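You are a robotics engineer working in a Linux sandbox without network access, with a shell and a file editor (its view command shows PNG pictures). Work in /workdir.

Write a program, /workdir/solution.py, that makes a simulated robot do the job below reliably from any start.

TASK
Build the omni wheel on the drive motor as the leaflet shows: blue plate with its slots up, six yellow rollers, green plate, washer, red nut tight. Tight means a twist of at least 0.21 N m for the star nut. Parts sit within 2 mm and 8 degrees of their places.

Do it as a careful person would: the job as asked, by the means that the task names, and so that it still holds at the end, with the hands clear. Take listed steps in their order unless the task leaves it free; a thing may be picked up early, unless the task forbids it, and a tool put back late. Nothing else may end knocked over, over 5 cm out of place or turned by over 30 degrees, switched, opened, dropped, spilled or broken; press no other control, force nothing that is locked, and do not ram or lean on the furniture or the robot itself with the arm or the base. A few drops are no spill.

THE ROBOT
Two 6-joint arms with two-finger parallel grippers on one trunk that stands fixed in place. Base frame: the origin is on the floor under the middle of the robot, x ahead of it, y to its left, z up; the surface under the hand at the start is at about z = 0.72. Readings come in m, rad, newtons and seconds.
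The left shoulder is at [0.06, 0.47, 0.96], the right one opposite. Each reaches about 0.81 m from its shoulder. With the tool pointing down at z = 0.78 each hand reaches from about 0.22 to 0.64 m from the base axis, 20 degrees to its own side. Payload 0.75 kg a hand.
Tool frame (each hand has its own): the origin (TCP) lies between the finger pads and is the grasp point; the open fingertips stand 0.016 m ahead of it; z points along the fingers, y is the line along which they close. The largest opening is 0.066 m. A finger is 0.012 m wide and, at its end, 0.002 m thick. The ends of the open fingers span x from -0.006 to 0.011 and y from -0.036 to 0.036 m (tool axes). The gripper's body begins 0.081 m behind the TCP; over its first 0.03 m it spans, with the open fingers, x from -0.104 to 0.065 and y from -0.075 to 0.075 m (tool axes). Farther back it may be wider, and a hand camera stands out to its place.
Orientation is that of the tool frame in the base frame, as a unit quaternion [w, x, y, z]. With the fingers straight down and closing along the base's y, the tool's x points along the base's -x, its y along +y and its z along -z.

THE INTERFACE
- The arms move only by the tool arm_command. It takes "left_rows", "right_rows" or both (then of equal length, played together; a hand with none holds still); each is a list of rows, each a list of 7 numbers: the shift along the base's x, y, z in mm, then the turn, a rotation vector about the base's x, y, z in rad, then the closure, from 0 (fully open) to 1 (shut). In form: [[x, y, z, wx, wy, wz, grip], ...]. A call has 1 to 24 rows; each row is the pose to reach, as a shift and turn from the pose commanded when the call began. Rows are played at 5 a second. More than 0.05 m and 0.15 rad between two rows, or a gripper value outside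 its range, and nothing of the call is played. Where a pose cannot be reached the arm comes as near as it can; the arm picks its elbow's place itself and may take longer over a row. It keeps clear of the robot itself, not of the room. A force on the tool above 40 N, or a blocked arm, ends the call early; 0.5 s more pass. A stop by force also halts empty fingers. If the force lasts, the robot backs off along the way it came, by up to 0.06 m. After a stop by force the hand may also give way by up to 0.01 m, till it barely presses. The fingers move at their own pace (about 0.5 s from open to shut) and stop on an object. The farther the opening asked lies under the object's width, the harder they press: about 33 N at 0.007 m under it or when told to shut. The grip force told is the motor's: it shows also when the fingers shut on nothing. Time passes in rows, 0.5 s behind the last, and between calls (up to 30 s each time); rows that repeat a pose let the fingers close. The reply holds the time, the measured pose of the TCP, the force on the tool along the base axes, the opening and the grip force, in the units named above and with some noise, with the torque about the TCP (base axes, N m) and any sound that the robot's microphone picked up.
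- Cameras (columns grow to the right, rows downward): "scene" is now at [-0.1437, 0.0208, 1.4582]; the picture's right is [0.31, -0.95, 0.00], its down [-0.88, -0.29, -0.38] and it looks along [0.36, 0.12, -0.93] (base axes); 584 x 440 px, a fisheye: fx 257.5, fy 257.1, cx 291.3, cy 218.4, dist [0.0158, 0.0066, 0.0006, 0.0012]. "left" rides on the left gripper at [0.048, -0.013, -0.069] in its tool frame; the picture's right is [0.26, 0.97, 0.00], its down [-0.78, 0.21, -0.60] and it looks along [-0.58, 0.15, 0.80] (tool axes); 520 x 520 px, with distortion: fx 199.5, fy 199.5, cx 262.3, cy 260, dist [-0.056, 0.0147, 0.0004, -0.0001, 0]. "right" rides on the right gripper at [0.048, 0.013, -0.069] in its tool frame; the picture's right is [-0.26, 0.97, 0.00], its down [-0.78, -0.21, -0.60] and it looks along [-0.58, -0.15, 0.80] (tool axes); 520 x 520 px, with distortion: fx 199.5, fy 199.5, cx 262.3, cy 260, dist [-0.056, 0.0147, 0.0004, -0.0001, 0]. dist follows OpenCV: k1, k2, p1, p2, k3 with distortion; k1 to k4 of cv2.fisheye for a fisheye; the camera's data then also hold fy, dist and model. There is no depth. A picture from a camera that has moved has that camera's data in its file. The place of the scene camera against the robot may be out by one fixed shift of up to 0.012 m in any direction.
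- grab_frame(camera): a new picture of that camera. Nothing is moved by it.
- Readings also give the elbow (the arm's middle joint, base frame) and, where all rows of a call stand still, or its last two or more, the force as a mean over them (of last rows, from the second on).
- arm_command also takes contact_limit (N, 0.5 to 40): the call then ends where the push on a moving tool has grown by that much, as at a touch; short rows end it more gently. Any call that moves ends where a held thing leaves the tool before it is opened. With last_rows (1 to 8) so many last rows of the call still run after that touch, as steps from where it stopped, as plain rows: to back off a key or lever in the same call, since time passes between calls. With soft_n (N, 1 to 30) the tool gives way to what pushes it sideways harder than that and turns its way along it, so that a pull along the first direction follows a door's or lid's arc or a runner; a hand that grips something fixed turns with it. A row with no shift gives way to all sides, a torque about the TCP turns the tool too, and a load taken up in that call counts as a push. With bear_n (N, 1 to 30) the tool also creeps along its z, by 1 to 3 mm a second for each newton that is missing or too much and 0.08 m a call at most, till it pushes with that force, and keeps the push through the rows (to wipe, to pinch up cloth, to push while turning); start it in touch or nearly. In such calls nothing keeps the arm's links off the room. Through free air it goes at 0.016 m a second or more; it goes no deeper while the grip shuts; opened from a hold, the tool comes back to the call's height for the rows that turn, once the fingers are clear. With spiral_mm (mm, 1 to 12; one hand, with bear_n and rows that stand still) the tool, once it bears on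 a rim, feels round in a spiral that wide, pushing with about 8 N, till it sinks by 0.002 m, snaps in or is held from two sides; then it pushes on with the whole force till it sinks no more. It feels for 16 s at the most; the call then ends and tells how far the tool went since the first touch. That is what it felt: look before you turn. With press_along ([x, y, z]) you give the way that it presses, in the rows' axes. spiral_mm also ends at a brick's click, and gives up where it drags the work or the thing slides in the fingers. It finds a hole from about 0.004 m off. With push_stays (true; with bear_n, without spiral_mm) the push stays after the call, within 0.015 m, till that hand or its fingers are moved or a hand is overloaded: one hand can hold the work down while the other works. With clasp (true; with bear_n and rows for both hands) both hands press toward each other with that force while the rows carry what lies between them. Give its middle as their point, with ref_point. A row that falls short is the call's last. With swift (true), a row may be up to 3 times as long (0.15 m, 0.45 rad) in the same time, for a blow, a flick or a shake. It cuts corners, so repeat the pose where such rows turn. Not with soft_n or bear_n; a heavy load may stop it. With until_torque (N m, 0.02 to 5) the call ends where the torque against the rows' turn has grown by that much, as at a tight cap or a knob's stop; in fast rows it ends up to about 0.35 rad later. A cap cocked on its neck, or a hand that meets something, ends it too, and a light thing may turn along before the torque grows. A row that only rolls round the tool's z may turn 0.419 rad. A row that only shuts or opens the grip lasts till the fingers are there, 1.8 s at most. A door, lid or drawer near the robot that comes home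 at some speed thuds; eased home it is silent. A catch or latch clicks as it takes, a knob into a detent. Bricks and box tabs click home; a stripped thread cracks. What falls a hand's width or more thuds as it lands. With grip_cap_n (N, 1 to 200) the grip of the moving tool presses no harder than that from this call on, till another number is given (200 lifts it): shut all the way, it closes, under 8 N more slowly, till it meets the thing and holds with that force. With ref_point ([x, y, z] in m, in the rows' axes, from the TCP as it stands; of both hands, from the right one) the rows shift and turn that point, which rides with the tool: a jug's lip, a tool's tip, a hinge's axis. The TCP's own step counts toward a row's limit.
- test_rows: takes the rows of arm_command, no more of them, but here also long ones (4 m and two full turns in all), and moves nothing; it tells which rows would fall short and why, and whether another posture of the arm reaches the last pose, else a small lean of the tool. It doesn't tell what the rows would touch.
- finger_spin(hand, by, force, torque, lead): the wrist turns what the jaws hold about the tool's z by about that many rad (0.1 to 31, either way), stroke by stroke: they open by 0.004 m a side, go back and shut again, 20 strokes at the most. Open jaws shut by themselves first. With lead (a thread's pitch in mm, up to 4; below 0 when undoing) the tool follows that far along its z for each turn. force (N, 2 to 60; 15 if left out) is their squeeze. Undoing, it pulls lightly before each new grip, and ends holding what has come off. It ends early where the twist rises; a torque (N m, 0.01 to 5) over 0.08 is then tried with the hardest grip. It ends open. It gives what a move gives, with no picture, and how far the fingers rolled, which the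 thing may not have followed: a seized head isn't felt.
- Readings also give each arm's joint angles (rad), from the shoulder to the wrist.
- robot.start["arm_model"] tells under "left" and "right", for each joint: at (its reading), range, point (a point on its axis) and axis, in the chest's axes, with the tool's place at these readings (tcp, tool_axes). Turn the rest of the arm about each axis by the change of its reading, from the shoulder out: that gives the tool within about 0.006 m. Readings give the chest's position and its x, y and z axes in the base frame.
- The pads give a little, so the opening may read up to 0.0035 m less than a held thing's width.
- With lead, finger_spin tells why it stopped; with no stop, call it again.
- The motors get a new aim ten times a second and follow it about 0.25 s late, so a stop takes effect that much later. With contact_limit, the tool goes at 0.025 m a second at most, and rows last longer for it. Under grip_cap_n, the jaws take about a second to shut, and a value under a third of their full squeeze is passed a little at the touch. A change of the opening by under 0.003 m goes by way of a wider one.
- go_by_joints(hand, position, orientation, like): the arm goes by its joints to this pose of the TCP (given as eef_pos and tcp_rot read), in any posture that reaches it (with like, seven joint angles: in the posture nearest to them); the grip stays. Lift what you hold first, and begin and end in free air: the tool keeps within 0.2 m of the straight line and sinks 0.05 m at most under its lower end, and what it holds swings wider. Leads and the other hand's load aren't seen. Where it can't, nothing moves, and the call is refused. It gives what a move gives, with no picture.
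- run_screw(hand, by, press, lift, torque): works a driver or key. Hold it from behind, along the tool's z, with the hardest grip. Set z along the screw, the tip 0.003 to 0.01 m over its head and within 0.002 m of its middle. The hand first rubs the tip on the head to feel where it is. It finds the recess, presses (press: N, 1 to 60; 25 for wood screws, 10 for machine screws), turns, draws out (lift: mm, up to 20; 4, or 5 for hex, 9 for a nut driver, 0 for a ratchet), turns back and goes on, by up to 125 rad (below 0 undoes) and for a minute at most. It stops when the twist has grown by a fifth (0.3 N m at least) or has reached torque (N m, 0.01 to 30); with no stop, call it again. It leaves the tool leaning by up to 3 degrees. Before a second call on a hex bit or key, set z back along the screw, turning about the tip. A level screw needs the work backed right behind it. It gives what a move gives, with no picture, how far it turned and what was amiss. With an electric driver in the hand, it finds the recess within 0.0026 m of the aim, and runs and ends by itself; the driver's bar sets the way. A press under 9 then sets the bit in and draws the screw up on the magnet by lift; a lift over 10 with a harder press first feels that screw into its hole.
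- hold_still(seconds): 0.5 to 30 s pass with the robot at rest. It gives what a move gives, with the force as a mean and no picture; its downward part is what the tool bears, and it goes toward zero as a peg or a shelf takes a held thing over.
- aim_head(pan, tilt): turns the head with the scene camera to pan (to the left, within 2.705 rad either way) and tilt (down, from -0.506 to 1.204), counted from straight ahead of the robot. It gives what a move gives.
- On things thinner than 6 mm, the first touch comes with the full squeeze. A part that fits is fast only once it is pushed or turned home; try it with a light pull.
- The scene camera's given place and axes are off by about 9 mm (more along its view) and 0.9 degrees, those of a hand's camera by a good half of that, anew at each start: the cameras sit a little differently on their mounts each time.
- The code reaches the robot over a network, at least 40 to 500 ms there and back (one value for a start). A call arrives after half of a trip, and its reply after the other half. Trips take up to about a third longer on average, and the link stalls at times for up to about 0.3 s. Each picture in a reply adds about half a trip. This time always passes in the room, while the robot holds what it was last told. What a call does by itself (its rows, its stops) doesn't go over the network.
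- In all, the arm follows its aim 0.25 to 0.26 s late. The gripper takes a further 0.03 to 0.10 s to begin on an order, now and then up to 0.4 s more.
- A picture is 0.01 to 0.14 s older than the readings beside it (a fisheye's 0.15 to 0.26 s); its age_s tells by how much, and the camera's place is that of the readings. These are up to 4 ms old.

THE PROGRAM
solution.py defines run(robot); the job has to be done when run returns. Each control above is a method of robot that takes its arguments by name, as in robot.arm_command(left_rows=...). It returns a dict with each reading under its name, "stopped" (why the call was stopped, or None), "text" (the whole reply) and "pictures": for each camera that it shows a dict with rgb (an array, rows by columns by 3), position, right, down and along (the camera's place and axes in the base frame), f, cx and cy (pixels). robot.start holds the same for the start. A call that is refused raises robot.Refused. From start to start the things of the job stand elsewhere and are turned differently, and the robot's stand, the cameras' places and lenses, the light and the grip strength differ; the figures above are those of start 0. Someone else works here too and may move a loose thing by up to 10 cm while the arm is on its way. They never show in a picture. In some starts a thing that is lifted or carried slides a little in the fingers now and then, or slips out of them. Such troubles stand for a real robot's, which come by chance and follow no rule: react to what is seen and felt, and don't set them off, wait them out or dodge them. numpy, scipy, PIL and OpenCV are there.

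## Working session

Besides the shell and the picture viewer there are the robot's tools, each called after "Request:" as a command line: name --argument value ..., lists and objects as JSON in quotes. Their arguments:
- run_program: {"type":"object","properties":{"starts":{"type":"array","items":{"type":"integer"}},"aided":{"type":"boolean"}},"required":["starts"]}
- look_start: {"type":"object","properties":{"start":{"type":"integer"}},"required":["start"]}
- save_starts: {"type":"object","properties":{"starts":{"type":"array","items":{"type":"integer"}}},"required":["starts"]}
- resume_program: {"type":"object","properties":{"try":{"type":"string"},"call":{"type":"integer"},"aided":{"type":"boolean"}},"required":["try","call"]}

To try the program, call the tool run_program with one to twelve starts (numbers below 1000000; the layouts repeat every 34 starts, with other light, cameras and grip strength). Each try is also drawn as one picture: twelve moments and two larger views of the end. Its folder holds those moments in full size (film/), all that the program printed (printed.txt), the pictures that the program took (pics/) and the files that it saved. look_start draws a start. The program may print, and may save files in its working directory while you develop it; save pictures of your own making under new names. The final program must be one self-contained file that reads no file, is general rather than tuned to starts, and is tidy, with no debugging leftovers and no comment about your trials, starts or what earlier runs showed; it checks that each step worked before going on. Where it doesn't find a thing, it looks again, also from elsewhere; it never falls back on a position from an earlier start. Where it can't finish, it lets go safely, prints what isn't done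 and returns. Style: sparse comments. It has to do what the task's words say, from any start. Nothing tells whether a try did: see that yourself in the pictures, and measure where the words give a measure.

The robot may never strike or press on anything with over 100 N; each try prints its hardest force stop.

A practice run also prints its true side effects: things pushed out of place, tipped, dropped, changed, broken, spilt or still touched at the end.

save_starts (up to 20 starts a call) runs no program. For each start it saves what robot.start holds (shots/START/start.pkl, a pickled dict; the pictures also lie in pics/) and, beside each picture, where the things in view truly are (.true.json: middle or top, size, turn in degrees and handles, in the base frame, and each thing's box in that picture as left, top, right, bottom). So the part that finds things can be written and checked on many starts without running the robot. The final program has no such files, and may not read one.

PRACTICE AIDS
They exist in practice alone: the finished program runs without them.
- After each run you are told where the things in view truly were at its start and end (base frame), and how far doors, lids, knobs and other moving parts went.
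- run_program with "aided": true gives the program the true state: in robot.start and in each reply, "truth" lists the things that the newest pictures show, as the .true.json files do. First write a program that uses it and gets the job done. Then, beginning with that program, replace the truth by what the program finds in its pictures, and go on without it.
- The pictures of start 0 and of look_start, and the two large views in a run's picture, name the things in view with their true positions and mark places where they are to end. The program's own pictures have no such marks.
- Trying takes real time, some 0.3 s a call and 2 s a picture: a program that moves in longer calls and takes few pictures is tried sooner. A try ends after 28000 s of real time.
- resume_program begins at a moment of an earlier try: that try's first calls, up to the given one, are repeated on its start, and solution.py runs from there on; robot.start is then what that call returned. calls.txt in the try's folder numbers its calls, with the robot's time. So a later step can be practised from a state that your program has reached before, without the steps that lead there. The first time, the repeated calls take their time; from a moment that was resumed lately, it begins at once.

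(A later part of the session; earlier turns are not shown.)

```bash
cd /workdir && ls && wc -l src/*.py dev/*.py && cat dev/mk.sh
```

```text
__pycache__
dev
pics
runs
shots
solution.py
src
start0
tmp
    88 src/a_head.py
   107 src/b_view.py
    94 src/c_shape.py
   149 src/d_fit.py
   297 src/e_arm.py
    88 src/f_parts.py
   118 src/g_room.py
   181 src/h_gauge.py
   134 src/i_scene.py
   540 src/k_job.py
    42 dev/ba8.py
    39 dev/cam.py
    12 dev/close.py
    52 dev/exp008.py
    24 dev/fake.py
   106 dev/lib.py
    11 dev/parts.py
    70 dev/plan.py
    12 dev/reach.py
     7 dev/sub.py
    74 dev/xl.py
    36 dev/xlib.py
  2281 total
# dev/mk.sh [exp.py|-] [runfolder call]
cd /workdir; cat $(ls src/*.py | grep -v z_run) dev/xl.py > solution.py
if [ -n "$1" ] && [ "$1" != "-" ]; then cat $1 >> solution.py; fi
if [ -n "$2" ]; then python3 -c "
import base64,zlib;print('_RESUME=($3,',base64.b64encode(zlib.compress(open('runs/$2/ck$3.pkl','rb').read())),')')" >> solution.py; else echo "_RESUME=None" >> solution.py; fi
python3 -m py_compile solution.py; date
```

```bash
cd /workdir && cat src/a_head.py src/b_view.py src/c_shape.py
```

```text
"""Builds the omni wheel on the drive motor: blue plate, six rollers, green plate, washer, nut."""
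import copy

import cv2
import numpy as np
from scipy import ndimage
from scipy.optimize import linear_sum_assignment
from scipy.spatial import ConvexHull
from scipy.spatial.transform import Rotation

MM = 1e-3
DEG = np.pi / 180
SIXTH = np.pi / 3
UP = np.array([0.0, 0.0, 1.0])
HANDS = ("left", "right")
TABLE = 0.72


# ---------------------------------------------------------------- rigid motions

def rot(v):
    return Rotation.from_rotvec(v).as_matrix()


def rotvec(R):
    return Rotation.from_matrix(R).as_rotvec()


def rz(a):
    c, s = np.cos(a), np.sin(a)
    return np.array([[c, -s, 0], [s, c, 0], [0, 0, 1.0]])


def pose(p=(0, 0, 0), R=None):
    T = np.eye(4)
    T[:3, 3] = p
    if R is not None:
        T[:3, :3] = R
    return T


def inv(T):
    return pose(-T[:3, :3].T @ T[:3, 3], T[:3, :3].T)


def apply(T, X):
    return np.asarray(X) @ T[:3, :3].T + T[:3, 3]


def shifted(T, d):
    return pose(T[:3, 3] + d, T[:3, :3])


def unit(v):
    return v / np.maximum(np.linalg.norm(v, axis=-1, keepdims=True), 1e-12)


def wrap(a, period=2 * np.pi):
    return (a + period / 2) % period - period / 2


def heading(v):
    return np.arctan2(v[1], v[0])


def flat(a):
    return np.array([np.cos(a), np.sin(a), 0.0])


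def gap(A, B):
    """Shift and turn that lead from pose A to pose B."""
    return np.r_[B[:3, 3] - A[:3, 3], rotvec(B[:3, :3] @ A[:3, :3].T)]


def nudged(T, d):
    return pose(T[:3, 3] + d[:3], rot(d[3:]) @ T[:3, :3])


def lever(pivot, point):
    """How a shift and a turn about the pivot move a pose at the point."""
    return np.block([[np.eye(3), np.cross(np.eye(3), point - pivot).T], [np.zeros((3, 3)), np.eye(3)]])


def turn_between(a, b):
    axis = np.cross(a, b)
    return rot(unit(axis) * np.arctan2(np.linalg.norm(axis), a @ b))


# ---------------------------------------------------------------- pictures

# Hue and its half width in degrees, and the saturation at which a pixel begins to count and counts in full.
HUES = {"blue": (216, 18, 0.22, 0.38), "green": (142, 26, 0.15, 0.30),
        "red": (350, 22, 0.20, 0.38), "yellow": (51, 20, 0.42, 0.58)}


class View:
    """One picture with its lens; T is the camera's pose."""

    def __init__(self, pic):
        self.rgb = np.asarray(pic["rgb"], np.float32)
        u, _, v = np.linalg.svd(np.array([pic["right"], pic["down"], pic["along"]], float).T)
        self.T = pose(pic["position"], u @ v)
        self.f = np.array([pic["f"], pic.get("fy", pic["f"])])
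        self.c = np.array([pic["cx"], pic["cy"]])
        self.k = np.r_[pic.get("dist", []), np.zeros(5)]
        self.fisheye = pic.get("model") == "fisheye"
        self.size = np.array(self.rgb.shape[1::-1])
        self.maps = {}

    def _bend(self, r2):
        k = self.k
        if self.fisheye:
            return 1 + r2 * (k[0] + r2 * (k[1] + r2 * (k[2] + r2 * k[3])))
        return 1 + r2 * (k[0] + r2 * (k[1] + r2 * k[4]))

    def _skew(self, a):
        x, y, k = a[..., 0], a[..., 1], self.k
        r2 = x * x + y * y
        return np.stack([2 * k[2] * x * y + k[3] * (r2 + 2 * x * x),
                         k[2] * (r2 + 2 * y * y) + 2 * k[3] * x * y], -1)

    def project(self, X):
        """Pixels of points given in the camera's frame."""
        if self.fisheye:
            r = np.maximum(np.hypot(X[..., 0], X[..., 1]), 1e-9)
            t = np.arctan2(r, X[..., 2])
            a = X[..., :2] * (t * self._bend(t * t) / r)[..., None]
        else:
            a = np.clip(X[..., :2] / np.maximum(X[..., 2:], 1e-4), -4, 4)
            a = a * self._bend((a * a).sum(-1))[..., None] + self._skew(a)
        return a * self.f + self.c

    def rays(self, uv):
        d = (np.asarray(uv, float) - self.c) / self.f
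        a = d
        for _ in range(12):
            a = (d if self.fisheye else d - self._skew(a)) / self._bend((a * a).sum(-1))[..., None]
        if self.fisheye:
            t = np.maximum(np.linalg.norm(a, axis=-1, keepdims=True), 1e-9)
            return np.concatenate([a * np.sin(t) / t, np.cos(t)], -1)
        return unit(np.concatenate([a, np.ones_like(a[..., :1])], -1))

    def pixels(self, X):
        return self.project(apply(inv(self.T), X))

    def on_level(self, uv, z):
        r = self.rays(uv) @ self.T[:3, :3].T
        return self.T[:3, 3] + r * ((z - self.T[2, 3]) / np.minimum(r[..., 2], -1e-3))[..., None]

    def inside(self, uv, margin=3):
        return ((uv > margin) & (uv < self.size - 1 - margin)).all(-1)

    def sample(self, image, uv):
        shape = uv.shape[:-1]
        if uv.size == 0:
            return np.zeros(shape + image.shape[2:], np.float32)
        m = uv.reshape(shape[0], -1, 2).astype(np.float32)
        out = cv2.remap(image, m, None, cv2.INTER_LINEAR, borderMode=cv2.BORDER_REPLICATE)
        return out.reshape(shape + image.shape[2:])

    def colour(self, name):
        """How much each pixel looks like the plastic of that colour, 0 to 1."""
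        if name not in self.maps:
            rgb = cv2.GaussianBlur(self.balanced(), (0, 0), 0.6)
            middle, width, pale, full = HUES[name]
            off = wrap(cv2.cvtColor(rgb, cv2.COLOR_RGB2HSV)[..., 0] - middle, 360)
            strength = (rgb.max(-1) - rgb.min(-1)) / (rgb.max(-1) + 12)
            if name == "yellow":
                # Wood is more orange and paler.
                strength = strength + 0.012 * np.minimum(off + 11, 15)
            self.maps[name] = (ramp(np.abs(off), width + 8, width) * ramp(strength, pale, full)).astype(np.float32)
        return self.maps[name]

    def slopes(self):
        """Gradients of the brightness, relative to it."""
        if "slopes" not in self.maps:
            grey = cv2.GaussianBlur(np.log(self.rgb.mean(-1) + 30), (0, 0), 0.9)
            self.maps["slopes"] = np.dstack(np.gradient(grey)[::-1])
        return self.maps["slopes"]

    def balanced(self):
        """The picture with the colour cast taken out, going by its greyish parts."""
        if "balanced" not in self.maps:
            px = self.rgb[::4, ::4].reshape(-1, 3)
            top, low = px.max(1), px.min(1)
            grey = px[(top > 50) & (top < 245) & (top - low < 0.33 * top)]
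            cast = np.median(grey / grey.mean(1, keepdims=True), 0) if len(grey) > 200 else np.ones(3)
            self.maps["balanced"] = self.rgb / cast.astype(np.float32)
        return self.maps["balanced"]


def ramp(v, zero, one):
    return np.clip((v - zero) / (one - zero), 0, 1)


# ---------------------------------------------------------------- shapes

class Shape:
    """A union of convex pieces, with points strewn along their edges.

    keep picks the points that are fit to measure by; creases says whether edges within the outline show."""

    def __init__(self, pieces, spacing=0.8 * MM, keep=None, creases=False):
        planes, self.starts, self.creases, rows = [], [], creases, []
        for corners in pieces:
            hull = ConvexHull(corners)
            self.starts.append(sum(map(len, planes)))
            planes.append(hull.equations[np.unique(hull.equations.round(6), axis=0, return_index=True)[1]])
            for i, (tri, near) in enumerate(zip(hull.simplices, hull.neighbors)):
                for k, j in enumerate(near):
                    n1, n2 = hull.equations[i, :3], hull.equations[j, :3]
                    if j < i or n1 @ n2 > 1 - 1e-7:
                        continue
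                    a, b = corners[np.delete(tri, k)]
                    length = np.linalg.norm(b - a)
                    count = max(1, round(length / spacing))
                    for s in (np.arange(count) + 0.5) / count:
                        rows.append(np.r_[a + s * (b - a), (b - a) / length, n1, n2, length / count])
        self.planes = np.vstack(planes).astype(np.float32)
        rows = np.array(rows)
        for a, b in ((1, 1), (1, -0.3), (-0.3, 1)):
            rows = rows[self.depth(rows[:, :3] + 0.1 * MM * (a * rows[:, 6:9] + b * rows[:, 9:12])) > 0.005 * MM]
        rows = rows[keep(*rows[:, :3].T / MM)] if keep else rows
        self.points, self.tangents, self.n1, self.n2 = (rows[:, i:i + 3] for i in (0, 3, 6, 9))
        self.lengths = rows[:, 12]
        self.size = np.linalg.norm(np.vstack(pieces), axis=1).max()

    def depth(self, X):
        """Roughly how far points lie outside the shape."""
        d = X @ self.planes[:, :3].T + self.planes[:, 3]
        return np.maximum.reduceat(d, self.starts, axis=1).min(1)

    def reach(self, eye, directions):
        """Length of each ray up to the shape, infinite where it misses."""
        slope = directions.astype(np.float32) @ self.planes[:, :3].T
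        slope[slope == 0] = 1e-12
        t = -(self.planes[:, :3] @ eye + self.planes[:, 3]).astype(np.float32) / slope
        enter = np.maximum.reduceat(np.where(slope < 0, t, 0), self.starts, axis=1)
        leave = np.minimum.reduceat(np.where(slope > 0, t, np.inf), self.starts, axis=1)
        return np.where(enter < leave, enter, np.inf).min(1)

    def reach_from_camera(self, T, rays):
        return self.reach(inv(T)[:3, 3], rays @ T[:3, :3])


def prism(outline, z0, z1):
    outline = np.asarray(outline, float)
    return np.vstack([np.c_[outline, np.full(len(outline), z)] for z in (z0, z1)]) * MM


def box(low, high):
    return prism([(x, y) for x in (low[0], high[0]) for y in (low[1], high[1])], low[2], high[2])


def ring(radius, n, phase=0.0):
    a = phase + 2 * np.pi * np.arange(n) / n
    return radius * np.c_[np.cos(a), np.sin(a)]


def square(half):
    return ring(half * np.sqrt(2), 4, np.pi / 4)


def hexagon(apothem, phase=0.0):
    return ring(apothem / np.cos(SIXTH / 2), 6, phase)


def lathe(profile, n=32):
    """A convex body of revolution from (radius, height) pairs in mm."""
    return np.vstack([np.c_[ring(r, n), np.full(n, z)] for r, z in profile]) * MM


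def sixfold(pieces):
    return [p @ rz(k * SIXTH).T for k in range(6) for p in pieces]


def hex_sector(inner, outer, z0, z1):
    t = np.tan(SIXTH / 2)
    return prism([(inner, -inner * t), (inner, inner * t), (outer, outer * t), (outer, -outer * t)], z0, z1)


def post(core, half, rim, z0, z1):
    """The wedge between two roller pockets."""
    first = np.arcsin(half / rim)
    arc = [rim * flat(a)[:2] for a in np.linspace(first, SIXTH - first, 5)]
    foot = np.array([core, half, 0])
    return prism(arc + [foot[:2], (rz(SIXTH) @ (foot * [1, -1, 1]))[:2]], z0, z1)
```

```bash
cd /workdir && cat src/d_fit.py src/e_arm.py
```

```text
# ---------------------------------------------------------------- fitting shapes to pictures

def outline(view, shape, T, others=(), clear=2.5):
    """Visible edge points of a shape at pose T in the camera's frame.

    Gives their indices, pixels and outward normals in the picture. The others are shapes with
    their poses, which hide it where they are in front, or anywhere if they look the same."""
    eye = inv(T)[:3, 3]
    sight = shape.points - eye
    f1, f2 = (sight * shape.n1).sum(1) < 0, (sight * shape.n2).sum(1) < 0
    wanted = f1 != f2
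    if shape.creases:
        wanted |= f1 & f2 & ((shape.n1 * shape.n2).sum(1) < 0.8)
    idx = np.flatnonzero(wanted)
    X = apply(T, shape.points[idx])
    uv = view.project(X)
    along = view.project(X + 0.1 * MM * shape.tangents[idx] @ T[:3, :3].T) - uv
    normal = unit(along[:, ::-1] * [1, -1])
    side = view.project(X + 0.1 * MM * (shape.n1[idx] + shape.n2[idx]) @ T[:3, :3].T) - uv
    normal *= np.where((normal * side).sum(1) < 0, -1, 1)[:, None]
    ok = view.inside(uv, 5) & (X[:, 2] > 0.01) & (np.linalg.norm(along, axis=1) > 0.02 * view.f[0] * MM / X[:, 2])
    idx, X, uv, normal = idx[ok], X[ok], uv[ok], normal[ok]
    if len(idx) == 0:
        return idx, uv, normal
    far = np.linalg.norm(X, axis=1)
    if shape.creases:
        ok = shape.reach_from_camera(T, view.rays(uv + 0.3 * normal)) > far - 1.0 * MM
    else:
        ok = np.ones(len(idx), bool)
        for d in (0.3, clear):
            ok[ok] = np.isinf(shape.reach_from_camera(T, view.rays(uv[ok] + d * normal[ok])))
    for other, where in others:
        for d in (-clear, clear):
            ok[ok] = other.reach_from_camera(where, view.rays(uv[ok] + d * normal[ok])) > far[ok] + (other is shape)
    return idx[ok], uv[ok], normal[ok]


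def colour_edges(view, colour, uv, normal, span):
    """Offsets along the normals to where the colour ends, and how sure each is."""
    steps = np.arange(-span - 2, span + 2.01, 0.5)
    v = view.sample(view.colour(colour), uv[:, None] + steps[:, None] * normal[:, None])
    drop = (v[:, :-8] + v[:, 2:-6] - v[:, 6:-2] - v[:, 8:]) / 2
    steps = steps[4:-4]
    best = np.argmax(drop * np.exp(-0.5 * (steps / (1.2 * span)) ** 2), 1)
    sure = drop[np.arange(len(uv)), best]
    offset = steps[best]
    fine = np.arange(-2.5, 2.51, 0.5)
    for _ in range(2):
        c = view.sample(view.rgb, uv[:, None] + (offset[:, None] + fine)[..., None] * normal[:, None])
        inner, outer = c[:, :2].mean(1), c[:, -2:].mean(1)
        across = inner - outer
        share = ((c - outer[:, None]) * across[:, None]).sum(-1) / ((across * across).sum(-1)[:, None] + 1)
        offset = offset + np.clip(np.clip(share, 0, 1).sum(1) * 0.5 - 2.75, -1.2, 1.2)
    return offset, ramp(sure, 0.2, 0.5)


def plain_edges(view, uv, normal, span):
    """The same for any edge, whatever its colours."""
    steps = np.arange(-span - 1.5, span + 1.51, 0.5)
    along = normal[:, None, ::-1] * [1, -1]
    at = uv[:, None] + steps[:, None] * normal[:, None]
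    c = sum(view.sample(view.rgb, at + s * along) for s in (-1, 0, 1)) / 3
    rise = np.linalg.norm(c[:, 4:] - c[:, :-4], axis=-1) / ((c[:, 4:] + c[:, :-4]).mean(-1) + 60)
    steps = steps[2:-2]
    peak = (rise[:, 1:-1] >= rise[:, :-2]) & (rise[:, 1:-1] >= rise[:, 2:])
    worth = np.minimum(rise[:, 1:-1], 0.25) * peak * np.exp(-0.5 * (steps[1:-1] / (0.6 * span)) ** 2)
    best, row = np.argmax(worth, 1) + 1, np.arange(len(uv))
    a, b, c = rise[row, best - 1], rise[row, best], rise[row, best + 1]
    offset = steps[best] + 0.5 * np.clip((a - c) / (2 * (a - 2 * b + c) - 1e-9), -0.5, 0.5)
    return offset, ramp(b, 0.03, 0.12) * (worth.max(1) > 0)


def slide_outline(view, shape, T, colour, others, radius):
    """Slides the outline over the picture; gives the best match's score and pose."""
    _, uv, normal = outline(view, shape, T, others)
    if len(uv) < 12:
        return 0.0, T
    picked = np.linspace(0, len(uv) - 1, min(len(uv), 160)).astype(int)
    radius = int(np.ceil(radius))
    image = view.colour(colour)[..., None] if colour else view.slopes()
    image = np.pad(image, ((radius, radius), (radius, radius), (0, 0)), mode="edge")

    def window(at):
        u, v = np.round(at).astype(int)
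        return image[v:v + 2 * radius + 1, u:u + 2 * radius + 1]

    if colour:
        score = sum(window(p - 1.5 * n) - window(p + 1.5 * n) for p, n in zip(uv[picked], normal[picked]))[..., 0]
    else:
        score = sum(np.clip((np.abs(window(p) @ n) - np.abs(window(p) @ [n[1], -n[0]])) / 0.05, -0.5, 1)
                    for p, n in zip(uv[picked], normal[picked]))
    best = np.array(np.unravel_index(np.argmax(score), score.shape))[::-1] - radius
    middle = uv.mean(0)
    R = turn_between(*view.rays(np.array([middle, middle + best])))
    pivot = view.rays(middle) * np.linalg.norm(apply(T, shape.points.mean(0)))
    return score.max() / len(picked), shifted(T, R @ pivot - pivot)


def shift_dark_shape(view, shape, T):
    """Shifts a dark shape in space till it is darker just inside its outline than just outside."""
    idx, _, normal = outline(view, shape, T)
    idx, normal = idx[::2], normal[::2]
    light = cv2.GaussianBlur(np.log(view.rgb.mean(-1) + 10), (0, 0), 1.0)
    for step, count in ((2 * MM, 8), (0.6 * MM, 3)):
        shifts = (np.mgrid[(slice(-count, count + 1),) * 3].reshape(3, -1).T * step)[:, None]
        uv = view.project(apply(T, shape.points[idx]) + shifts)
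        rise = view.sample(light, uv + 2500 * step * normal) - view.sample(light, uv - 2500 * step * normal)
        T = shifted(T, shifts[np.clip(rise, -0.4, 0.4).mean(1).argmax(), 0])
    return T


class Fit:
    """A shape's pose in the camera's frame, with what the picture tells about it.

    share is the part of the outline that was found, count its length in steps of four pixels."""

    def __init__(self, T, info, share, count):
        self.T, self.info, self.share, self.count = T, info, share, count


def fit_shape(view, shape, T, colour=None, others=(), prior=None, spans=(8, 5, 3, 2, 2)):
    """Moves the pose T till the shape's edges lie on the picture's.

    prior is (pose, 6x6 information) for shifts and turns about the shape's origin."""
    T0, firm = prior if prior else (T, np.diag([1 / 0.05 ** 2] * 3 + [1 / 0.5 ** 2] * 3))
    for span in spans:
        idx, uv, normal = outline(view, shape, T, others)
        if len(idx) < 12:
            return Fit(T, np.zeros((6, 6)), 0.0, 0.0)
        offset, sure = colour_edges(view, colour, uv, normal, span) if colour else plain_edges(view, uv, normal, span)
        goal = uv + offset[:, None] * normal
        # Neighbouring pixels tell much the same, so a point counts by the length that it stands for.
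        X = apply(T, shape.points[idx])
        ends = view.project(X + shape.lengths[idx, None] * shape.tangents[idx] @ T[:3, :3].T)
        weight = np.minimum(np.linalg.norm(ends - uv, axis=1), 4) / 4
        for _ in range(3):
            X = apply(T, shape.points[idx])
            at = view.project(X)
            slope = np.stack([((view.project(X + 1e-5 * e) - at) * normal).sum(1) for e in np.eye(3)], 1) / 1e-5
            J = np.c_[slope, np.cross(X - T[:3, 3], slope)]
            miss = ((goal - at) * normal).sum(1)
            scale = 0.25 * span
            w = weight * sure / (1 + (miss / scale) ** 2) ** 2 / max(scale, 0.5) ** 2
            info = J.T @ (J * w[:, None])
            T = nudged(T, np.linalg.solve(info + firm, J.T @ (w * miss) + firm @ gap(T, T0)))
    count = (weight * (np.abs(miss) < 1.0) * (sure > 0.3)).sum()
    return Fit(T, info, count / weight.sum(), count)


# ---------------------------------------------------------------- arms

def rx(a):
    c, s = np.cos(a), np.sin(a)
    return np.array([[1.0, 0, 0], [0, c, -s], [0, s, c]])


def ry(a):
    c, s = np.cos(a), np.sin(a)
    return np.array([[c, 0, s], [0, 1.0, 0], [-s, 0, c]])


DOWN = np.diag([-1.0, 1.0, -1.0])
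AHEAD = ry(np.pi / 2)


def facing(yaw, lean=0.0, side=0.0):
    """Fingers down, the camera looking along yaw; lean tips them that way, side to the left of it."""
    return rz(yaw) @ ry(-lean) @ rx(side) @ DOWN


class Chain:
    """Kinematics of one arm. The angles are signed as for the right arm."""

    def __init__(self, model, chest):
        points = np.array(model["point"])
        self.shoulder = points[1] + chest
        upper = points[3] - points[1]
        self.upper = np.linalg.norm(upper)
        self.fore = np.linalg.norm(points[5] - points[3])
        self.hand = np.linalg.norm(model["tcp"] - points[5])
        self.crook = np.arcsin(upper @ np.cross(model["axis"][1], UP) / self.upper) - model["at"][1]
        mirror = np.sign(model["axis"][0][2])
        self.signs = np.array([mirror, 1, 1, mirror, 1, mirror])
        self.limits = np.array(model["range"])[[0, 1, 3, 4, 5, 6]]
        self.offset, self.stand, self.ahead = np.zeros(6), np.eye(3), AHEAD
        turned = self.fk(np.array(model["at"])[[0, 1, 3, 4, 5, 6]] * self.signs)[:3, :3]
        self.ahead = AHEAD @ rot(rotvec(turned.T @ np.transpose(model["tool_axes"])))

    def frames(self, q):
        """The tool's pose, and each joint's axis and a point on it."""
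        q = q + self.offset
        A = self.stand @ rz(q[0])
        elbow = self.shoulder + self.upper * (A @ ry(q[1] + self.crook))[:, 2]
        B = A @ ry(q[1] + q[2] - np.pi / 2)
        wrist = elbow + self.fore * B[:, 0]
        C = B @ rx(q[3]) @ ry(q[4])
        T = pose(wrist + self.hand * C[:, 0], C @ rx(q[5]) @ self.ahead)
        return (T, np.array([A[:, 2], A[:, 1], A[:, 1], B[:, 0], C[:, 1], C[:, 0]]),
                np.array([self.shoulder, self.shoulder, elbow, wrist, wrist, wrist]))

    def fk(self, q):
        return self.frames(q)[0]

    def jacobian(self, q):
        T, axes, points = self.frames(q)
        return np.c_[np.cross(axes, T[:3, 3] - points), axes].T

    def sag(self, q):
        """How far gravity pulls each joint from its aim."""
        T, axes, points = self.frames(q)
        weight = points[3] + np.array([[0], [0.25], [0.25], [1], [1], [0]]) * (T[:3, 3] - points[3])
        return (np.cross(weight - points, -UP) * axes).sum(1) * [0, 0.040, 0.030, 0.06, 0.022, 0]

    def ik(self, T):
        """Joint angles for a pose, elbow up and wrist bent down; None beyond the reach."""
        w = (T[:3, 3] - self.hand * T[:3, :3] @ self.ahead[0] - self.shoulder) @ self.stand
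        far = np.linalg.norm(w)
        bend = (far ** 2 - self.upper ** 2 - self.fore ** 2) / (2 * self.upper * self.fore)
        if abs(bend) > 1:
            return None
        bend = np.arccos(bend)
        q0 = heading(w)
        q1 = (np.arctan2(np.hypot(w[0], w[1]), w[2]) - self.crook
              - np.arctan2(self.fore * np.sin(bend), self.upper + self.fore * np.cos(bend)))
        q2 = bend + self.crook
        M = (self.stand @ rz(q0) @ ry(q1 + q2 - np.pi / 2)).T @ T[:3, :3] @ self.ahead.T
        return np.array([q0, q1, q2, np.arctan2(M[1, 0], -M[2, 0]), np.arccos(np.clip(M[0, 0], -1, 1)),
                         np.arctan2(M[0, 1], M[0, 2])]) - self.offset

    def ease(self, q):
        """Room in rad to the nearest limit, stretched elbow or straight wrist."""
        if q is None:
            return -1.0
        return min((q - self.limits[:, 0]).min(), (self.limits[:, 1] - q).min(), q[2] - self.crook - 0.2, q[4] - 0.2)


class Interrupted(Exception):
    """A move ended early."""


class Arm:
    """Moves one arm to a fraction of a millimetre by leading each joint through its friction.

    A joint sticks while its aim is within some play around it; the middle and the
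    half width of that play are learnt from the moves."""

    WIDE = 0.066
    PLAY = np.array([4, 10.5, 8, 3, 1.5, 3]) * 1e-3

    def __init__(self, robot, name):
        self.robot, self.name = robot, name
        self.chain = Chain(robot.start["arm_model"][name], np.array(robot.start["chest position"]))
        self.play = np.r_[np.zeros(6), self.PLAY]
        self.doubt = np.diag(np.r_[np.full(6, 0.003), 0.3 * self.PLAY] ** 2)
        self.closure = 0.0
        self.read(robot.start)
        self.sent = self.q.copy()
        self.mount = inv(self.chain.fk(self.q)) @ View(robot.start["pictures"][name]).T
        self.true = copy.deepcopy(self.chain)
        self.held = self.grip = None

    def read(self, reply):
        q = np.array(reply[self.name + "_joint angles"])[[0, 1, 3, 4, 5, 6]] * self.chain.signs
        told = pose(reply[self.name + "_eef_pos"], Rotation.from_quat(np.roll(reply[self.name + "_tcp_rot"], -1)).as_matrix())
        trust = np.array([12, 12, 12, 1.5, 1.5, 1.5])
        J = trust[:, None] * self.chain.jacobian(q)
        self.q = q + np.linalg.solve(J.T @ J + np.eye(6), J.T @ (trust * gap(self.chain.fk(q), told)))
        self.opening = reply[self.name + "_opening"]
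        self.squeeze = reply[self.name + "_grip_force"]
        self.reply = reply

    def tool(self):
        return self.true.fk(self.q)

    def middle(self, q):
        return self.play[:6] - self.chain.sag(q)

    def send(self, aims, **options):
        """Plays joint aims as rows."""
        poses = [self.chain.fk(self.sent)]
        for T in map(self.chain.fk, aims):
            d = gap(poses[-1], T)
            n = 1 + int(max(np.linalg.norm(d[:3]) / 0.048, np.linalg.norm(d[3:]) / 0.145))
            poses += [nudged(poses[-1], d * (i + 1) / n) for i in range(n)]
        for i in range(0, len(poses) - 1, 24):
            rows = np.array([gap(poses[i], T) for T in poses[i + 1:i + 25]])
            self.play_rows(rows, **options)
        self.sent = np.array(aims[-1])

    def play_rows(self, rows, **options):
        rows = np.round(rows * [1e3, 1e3, 1e3, 1, 1, 1], 7)
        rows = np.c_[rows, np.full(len(rows), self.closure)]
        self.read(self.robot.arm_command(**{self.name + "_rows": rows.tolist()}, **options))
        if rows[:, 3:6].any():
            # The tool's commanded turn is met only to a few thousandths of a radian, anew each time.
            spread = 0.003 * np.linalg.pinv(self.chain.jacobian(self.q), 0.01)[:, 3:]
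            self.doubt[:6, :6] += spread @ spread.T
        if self.reply["stopped"]:
            self.sent = self.q.copy()
            self.doubt[:6, :6] += np.diag(self.PLAY ** 2)
            raise Interrupted(self.reply["stopped"])

    def jump(self, T):
        """Goes to a pose by the robot's own joint move, which also pins down the commanded pose."""
        x, y, z, w = Rotation.from_matrix(T[:3, :3]).as_quat().tolist()
        self.read(self.robot.go_by_joints(hand=self.name, position=T[:3, 3].tolist(), orientation=[w, x, y, z]))
        self.sent = self.chain.ik(T)

    def learn(self, before, way):
        """Takes in where the joints came to rest, having last been led this way."""
        travel = np.abs(self.q - before)
        drift = 0.0002 + 0.004 * min(travel.max(), 0.5)
        self.doubt += drift ** 2 * np.diag(np.r_[0.3, 1, 1, 0.3, 0.3, 0.3, np.full(6, 0.05)])
        for j in range(6):
            slack = self.sent[j] - self.q[j] - self.middle(self.q)[j]
            if abs(slack) > self.play[6 + j]:
                side = np.sign(slack)
            elif way[j] and ((self.q[j] - before[j]) * way[j] > 0.0015 or travel[j] > 0.03):
                side = way[j]
            else:
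                continue
            h = np.eye(12)[j] + side * np.eye(12)[6 + j]
            gain = self.doubt @ h / (h @ self.doubt @ h + 0.0009 ** 2)
            self.play += gain * (slack - side * self.play[6 + j])
            self.play[6:] = np.clip(self.play[6:], 0.3 * self.PLAY, 2.5 * self.PLAY)
            self.doubt -= np.outer(gain, h @ self.doubt)

    def follow(self, path, free=True, settle=0, **options):
        """Takes the joints through these angles; free says that nothing is touched on the way."""
        before, last, way, aims = self.q, self.q, np.zeros(6), []
        for q in path:
            way = np.where(np.abs(q - last) > 2e-4, np.sign(q - last), way)
            if not aims:
                aims.append(last + self.middle(last) + self.play[6:] * way)
            aims.append(q + self.middle(q) + self.play[6:] * way)
            last = q
        self.send(aims + aims[-1:] * settle, **options)
        L("follow", self, path[-1])
        if free:
            self.learn(before, way)

    def angles(self, T):
        q = self.true.ik(T)
        if self.chain.ease(q) < -0.1:
            raise Interrupted("out of reach")
        return q

    def glide(self, *poses, pace=0.008, free=True):
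        """Goes along straight lines through these true poses of the tool."""
        path = []
        for A, B in zip((self.tool(),) + poses, poses):
            d = gap(A, B)
            n = 1 + int(max(np.linalg.norm(d[:3]) / pace, np.linalg.norm(d[3:]) / 0.06))
            path += [self.angles(nudged(A, d * (i + 1) / n)) for i in range(n)]
        self.follow(path, free)

    def slide(self, goal, point, lax=0.06, free=True):
        """Takes a point of the tool to the goal without commanding a turn, which is the most exact way.

        The higher lax is, the greater a miss is put up with rather than turning a joint back."""
        step, start = goal - apply(self.tool(), point), self.chain.fk(self.sent)
        aim = self.chain.ik(shifted(start, step))
        if aim is None:
            raise Interrupted("out of reach")
        q = self.q + aim - self.sent
        end = self.true.fk(q)
        J = lever(end[:3, 3], apply(end, point)) @ self.true.jacobian(q)
        miss = np.r_[apply(end, point) - goal, 0, 0, 0]
        per_shift = np.linalg.inv(self.chain.jacobian(aim))[:, :3]
        slack, load = aim - self.q - self.middle(q), self.sent - self.q - self.middle(self.q)
        low, high = np.minimum(-self.play[6:], load), np.maximum(self.play[6:], load)
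        grid, extra = np.mgrid[-1:1:21j, -1:1:21j, -1:1:21j].reshape(3, -1).T * [2.5, 8, 5] @ rz(q[0]).T * MM, 0
        for scale in (1, 0.2, 0.04):
            extras = extra + scale * grid
            pull = slack + extras @ per_shift.T
            moved = pull - np.clip(pull, low, high)
            off = (miss + (self.q + moved - q) @ J.T) * [1, 1, 0.5, 0.02, 0.02, 0.02]
            best = np.argmin((off ** 2).sum(1) + ((lax * extras) ** 2).sum(1))
            extra = extras[best]
        aim, before = self.chain.ik(shifted(start, step + extra)), self.q
        if aim is None:
            raise Interrupted("out of reach")
        n = 1 + int(np.linalg.norm(step) / 0.004)
        self.play_rows(np.outer(np.minimum(np.arange(1, n + 2) / n, 1), np.r_[step + extra, 0, 0, 0]))
        self.sent = aim
        L("slide", self, before, moved[best], step, extra, apply(self.tool(), point) - goal)
        if free:
            self.learn(before, np.sign(moved[best]))

    def slant(self, T):
        """The drift per height of a descent to T that leaves the most room for correcting it.

        Neither the shoulder nor the elbow should have to turn back on the way."""
        q = self.angles(T)
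        rates = np.linalg.inv(self.true.jacobian(q))[1:3, :3]
        outward = flat(q[0])
        bounds = (rates @ UP) / (rates @ outward)
        drift = (max([-0.3, *bounds[bounds < 0]]) + min([0.3, *bounds[bounds >= 0]])) / 2
        return -outward * np.clip(drift, -0.12, 0.12)

    def land(self, aim, point, gate, look, within):
        """Comes down till a point of the tool is where it would be at the pose aim().

        From gate mm above it, look() may still change the aim."""
        def above(up):
            return shifted(aim(), MM * (up * UP + min(up, 10) * self.slant(aim())))

        def miss(up):
            return gap(self.tool() @ pose(point), above(up) @ pose(point))

        for attempt in range(5):
            self.glide(above(gate + 14), above(gate + 6), pace=0.0045)
            self.slide(apply(above(gate), point), point, 0.15)
            look()
            L("gate", mmdeg(miss(gate)))
            if np.linalg.norm(miss(gate)[:2]) > 3 * MM or np.linalg.norm(miss(gate)[3:]) > 0.035:
                continue
            self.slide(apply(above(0.4 * gate), point), point, 0.12)
            for lax in (0.07, 0.04, 0.04):
                self.slide(apply(aim(), point), point, lax)
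                if np.linalg.norm(miss(0)[:3] * [1, 1, 0.4]) < within * (1 + attempt / 3):
                    L("landed", mmdeg(miss(0)))
                    return
        raise Interrupted("the arm doesn't come to its aim")

    def rest(self):
        self.read(self.robot.hold_still(seconds=0.5))

    def relax(self):
        """Stops pushing on whatever the tool touches."""
        self.follow([self.q], False)

    def divide(self, a, b, step):
        """Joint angles from a to b, a row apart."""
        poses = [self.chain.fk(q) for q in np.linspace(a, b, 9)]
        rate = max(max(np.linalg.norm(d[:3]) / step, np.linalg.norm(d[3:]) / 0.12)
                   for d in map(gap, poses, poses[1:]))
        return list(np.linspace(a, b, 2 + int(8 * rate))[1:])

    def jaws(self, width, **options):
        closure = float(np.clip(1 - width / self.WIDE, 0, 1))
        if closure != self.closure:
            self.closure = closure
            self.play_rows(np.zeros((2, 6)), **options)
```

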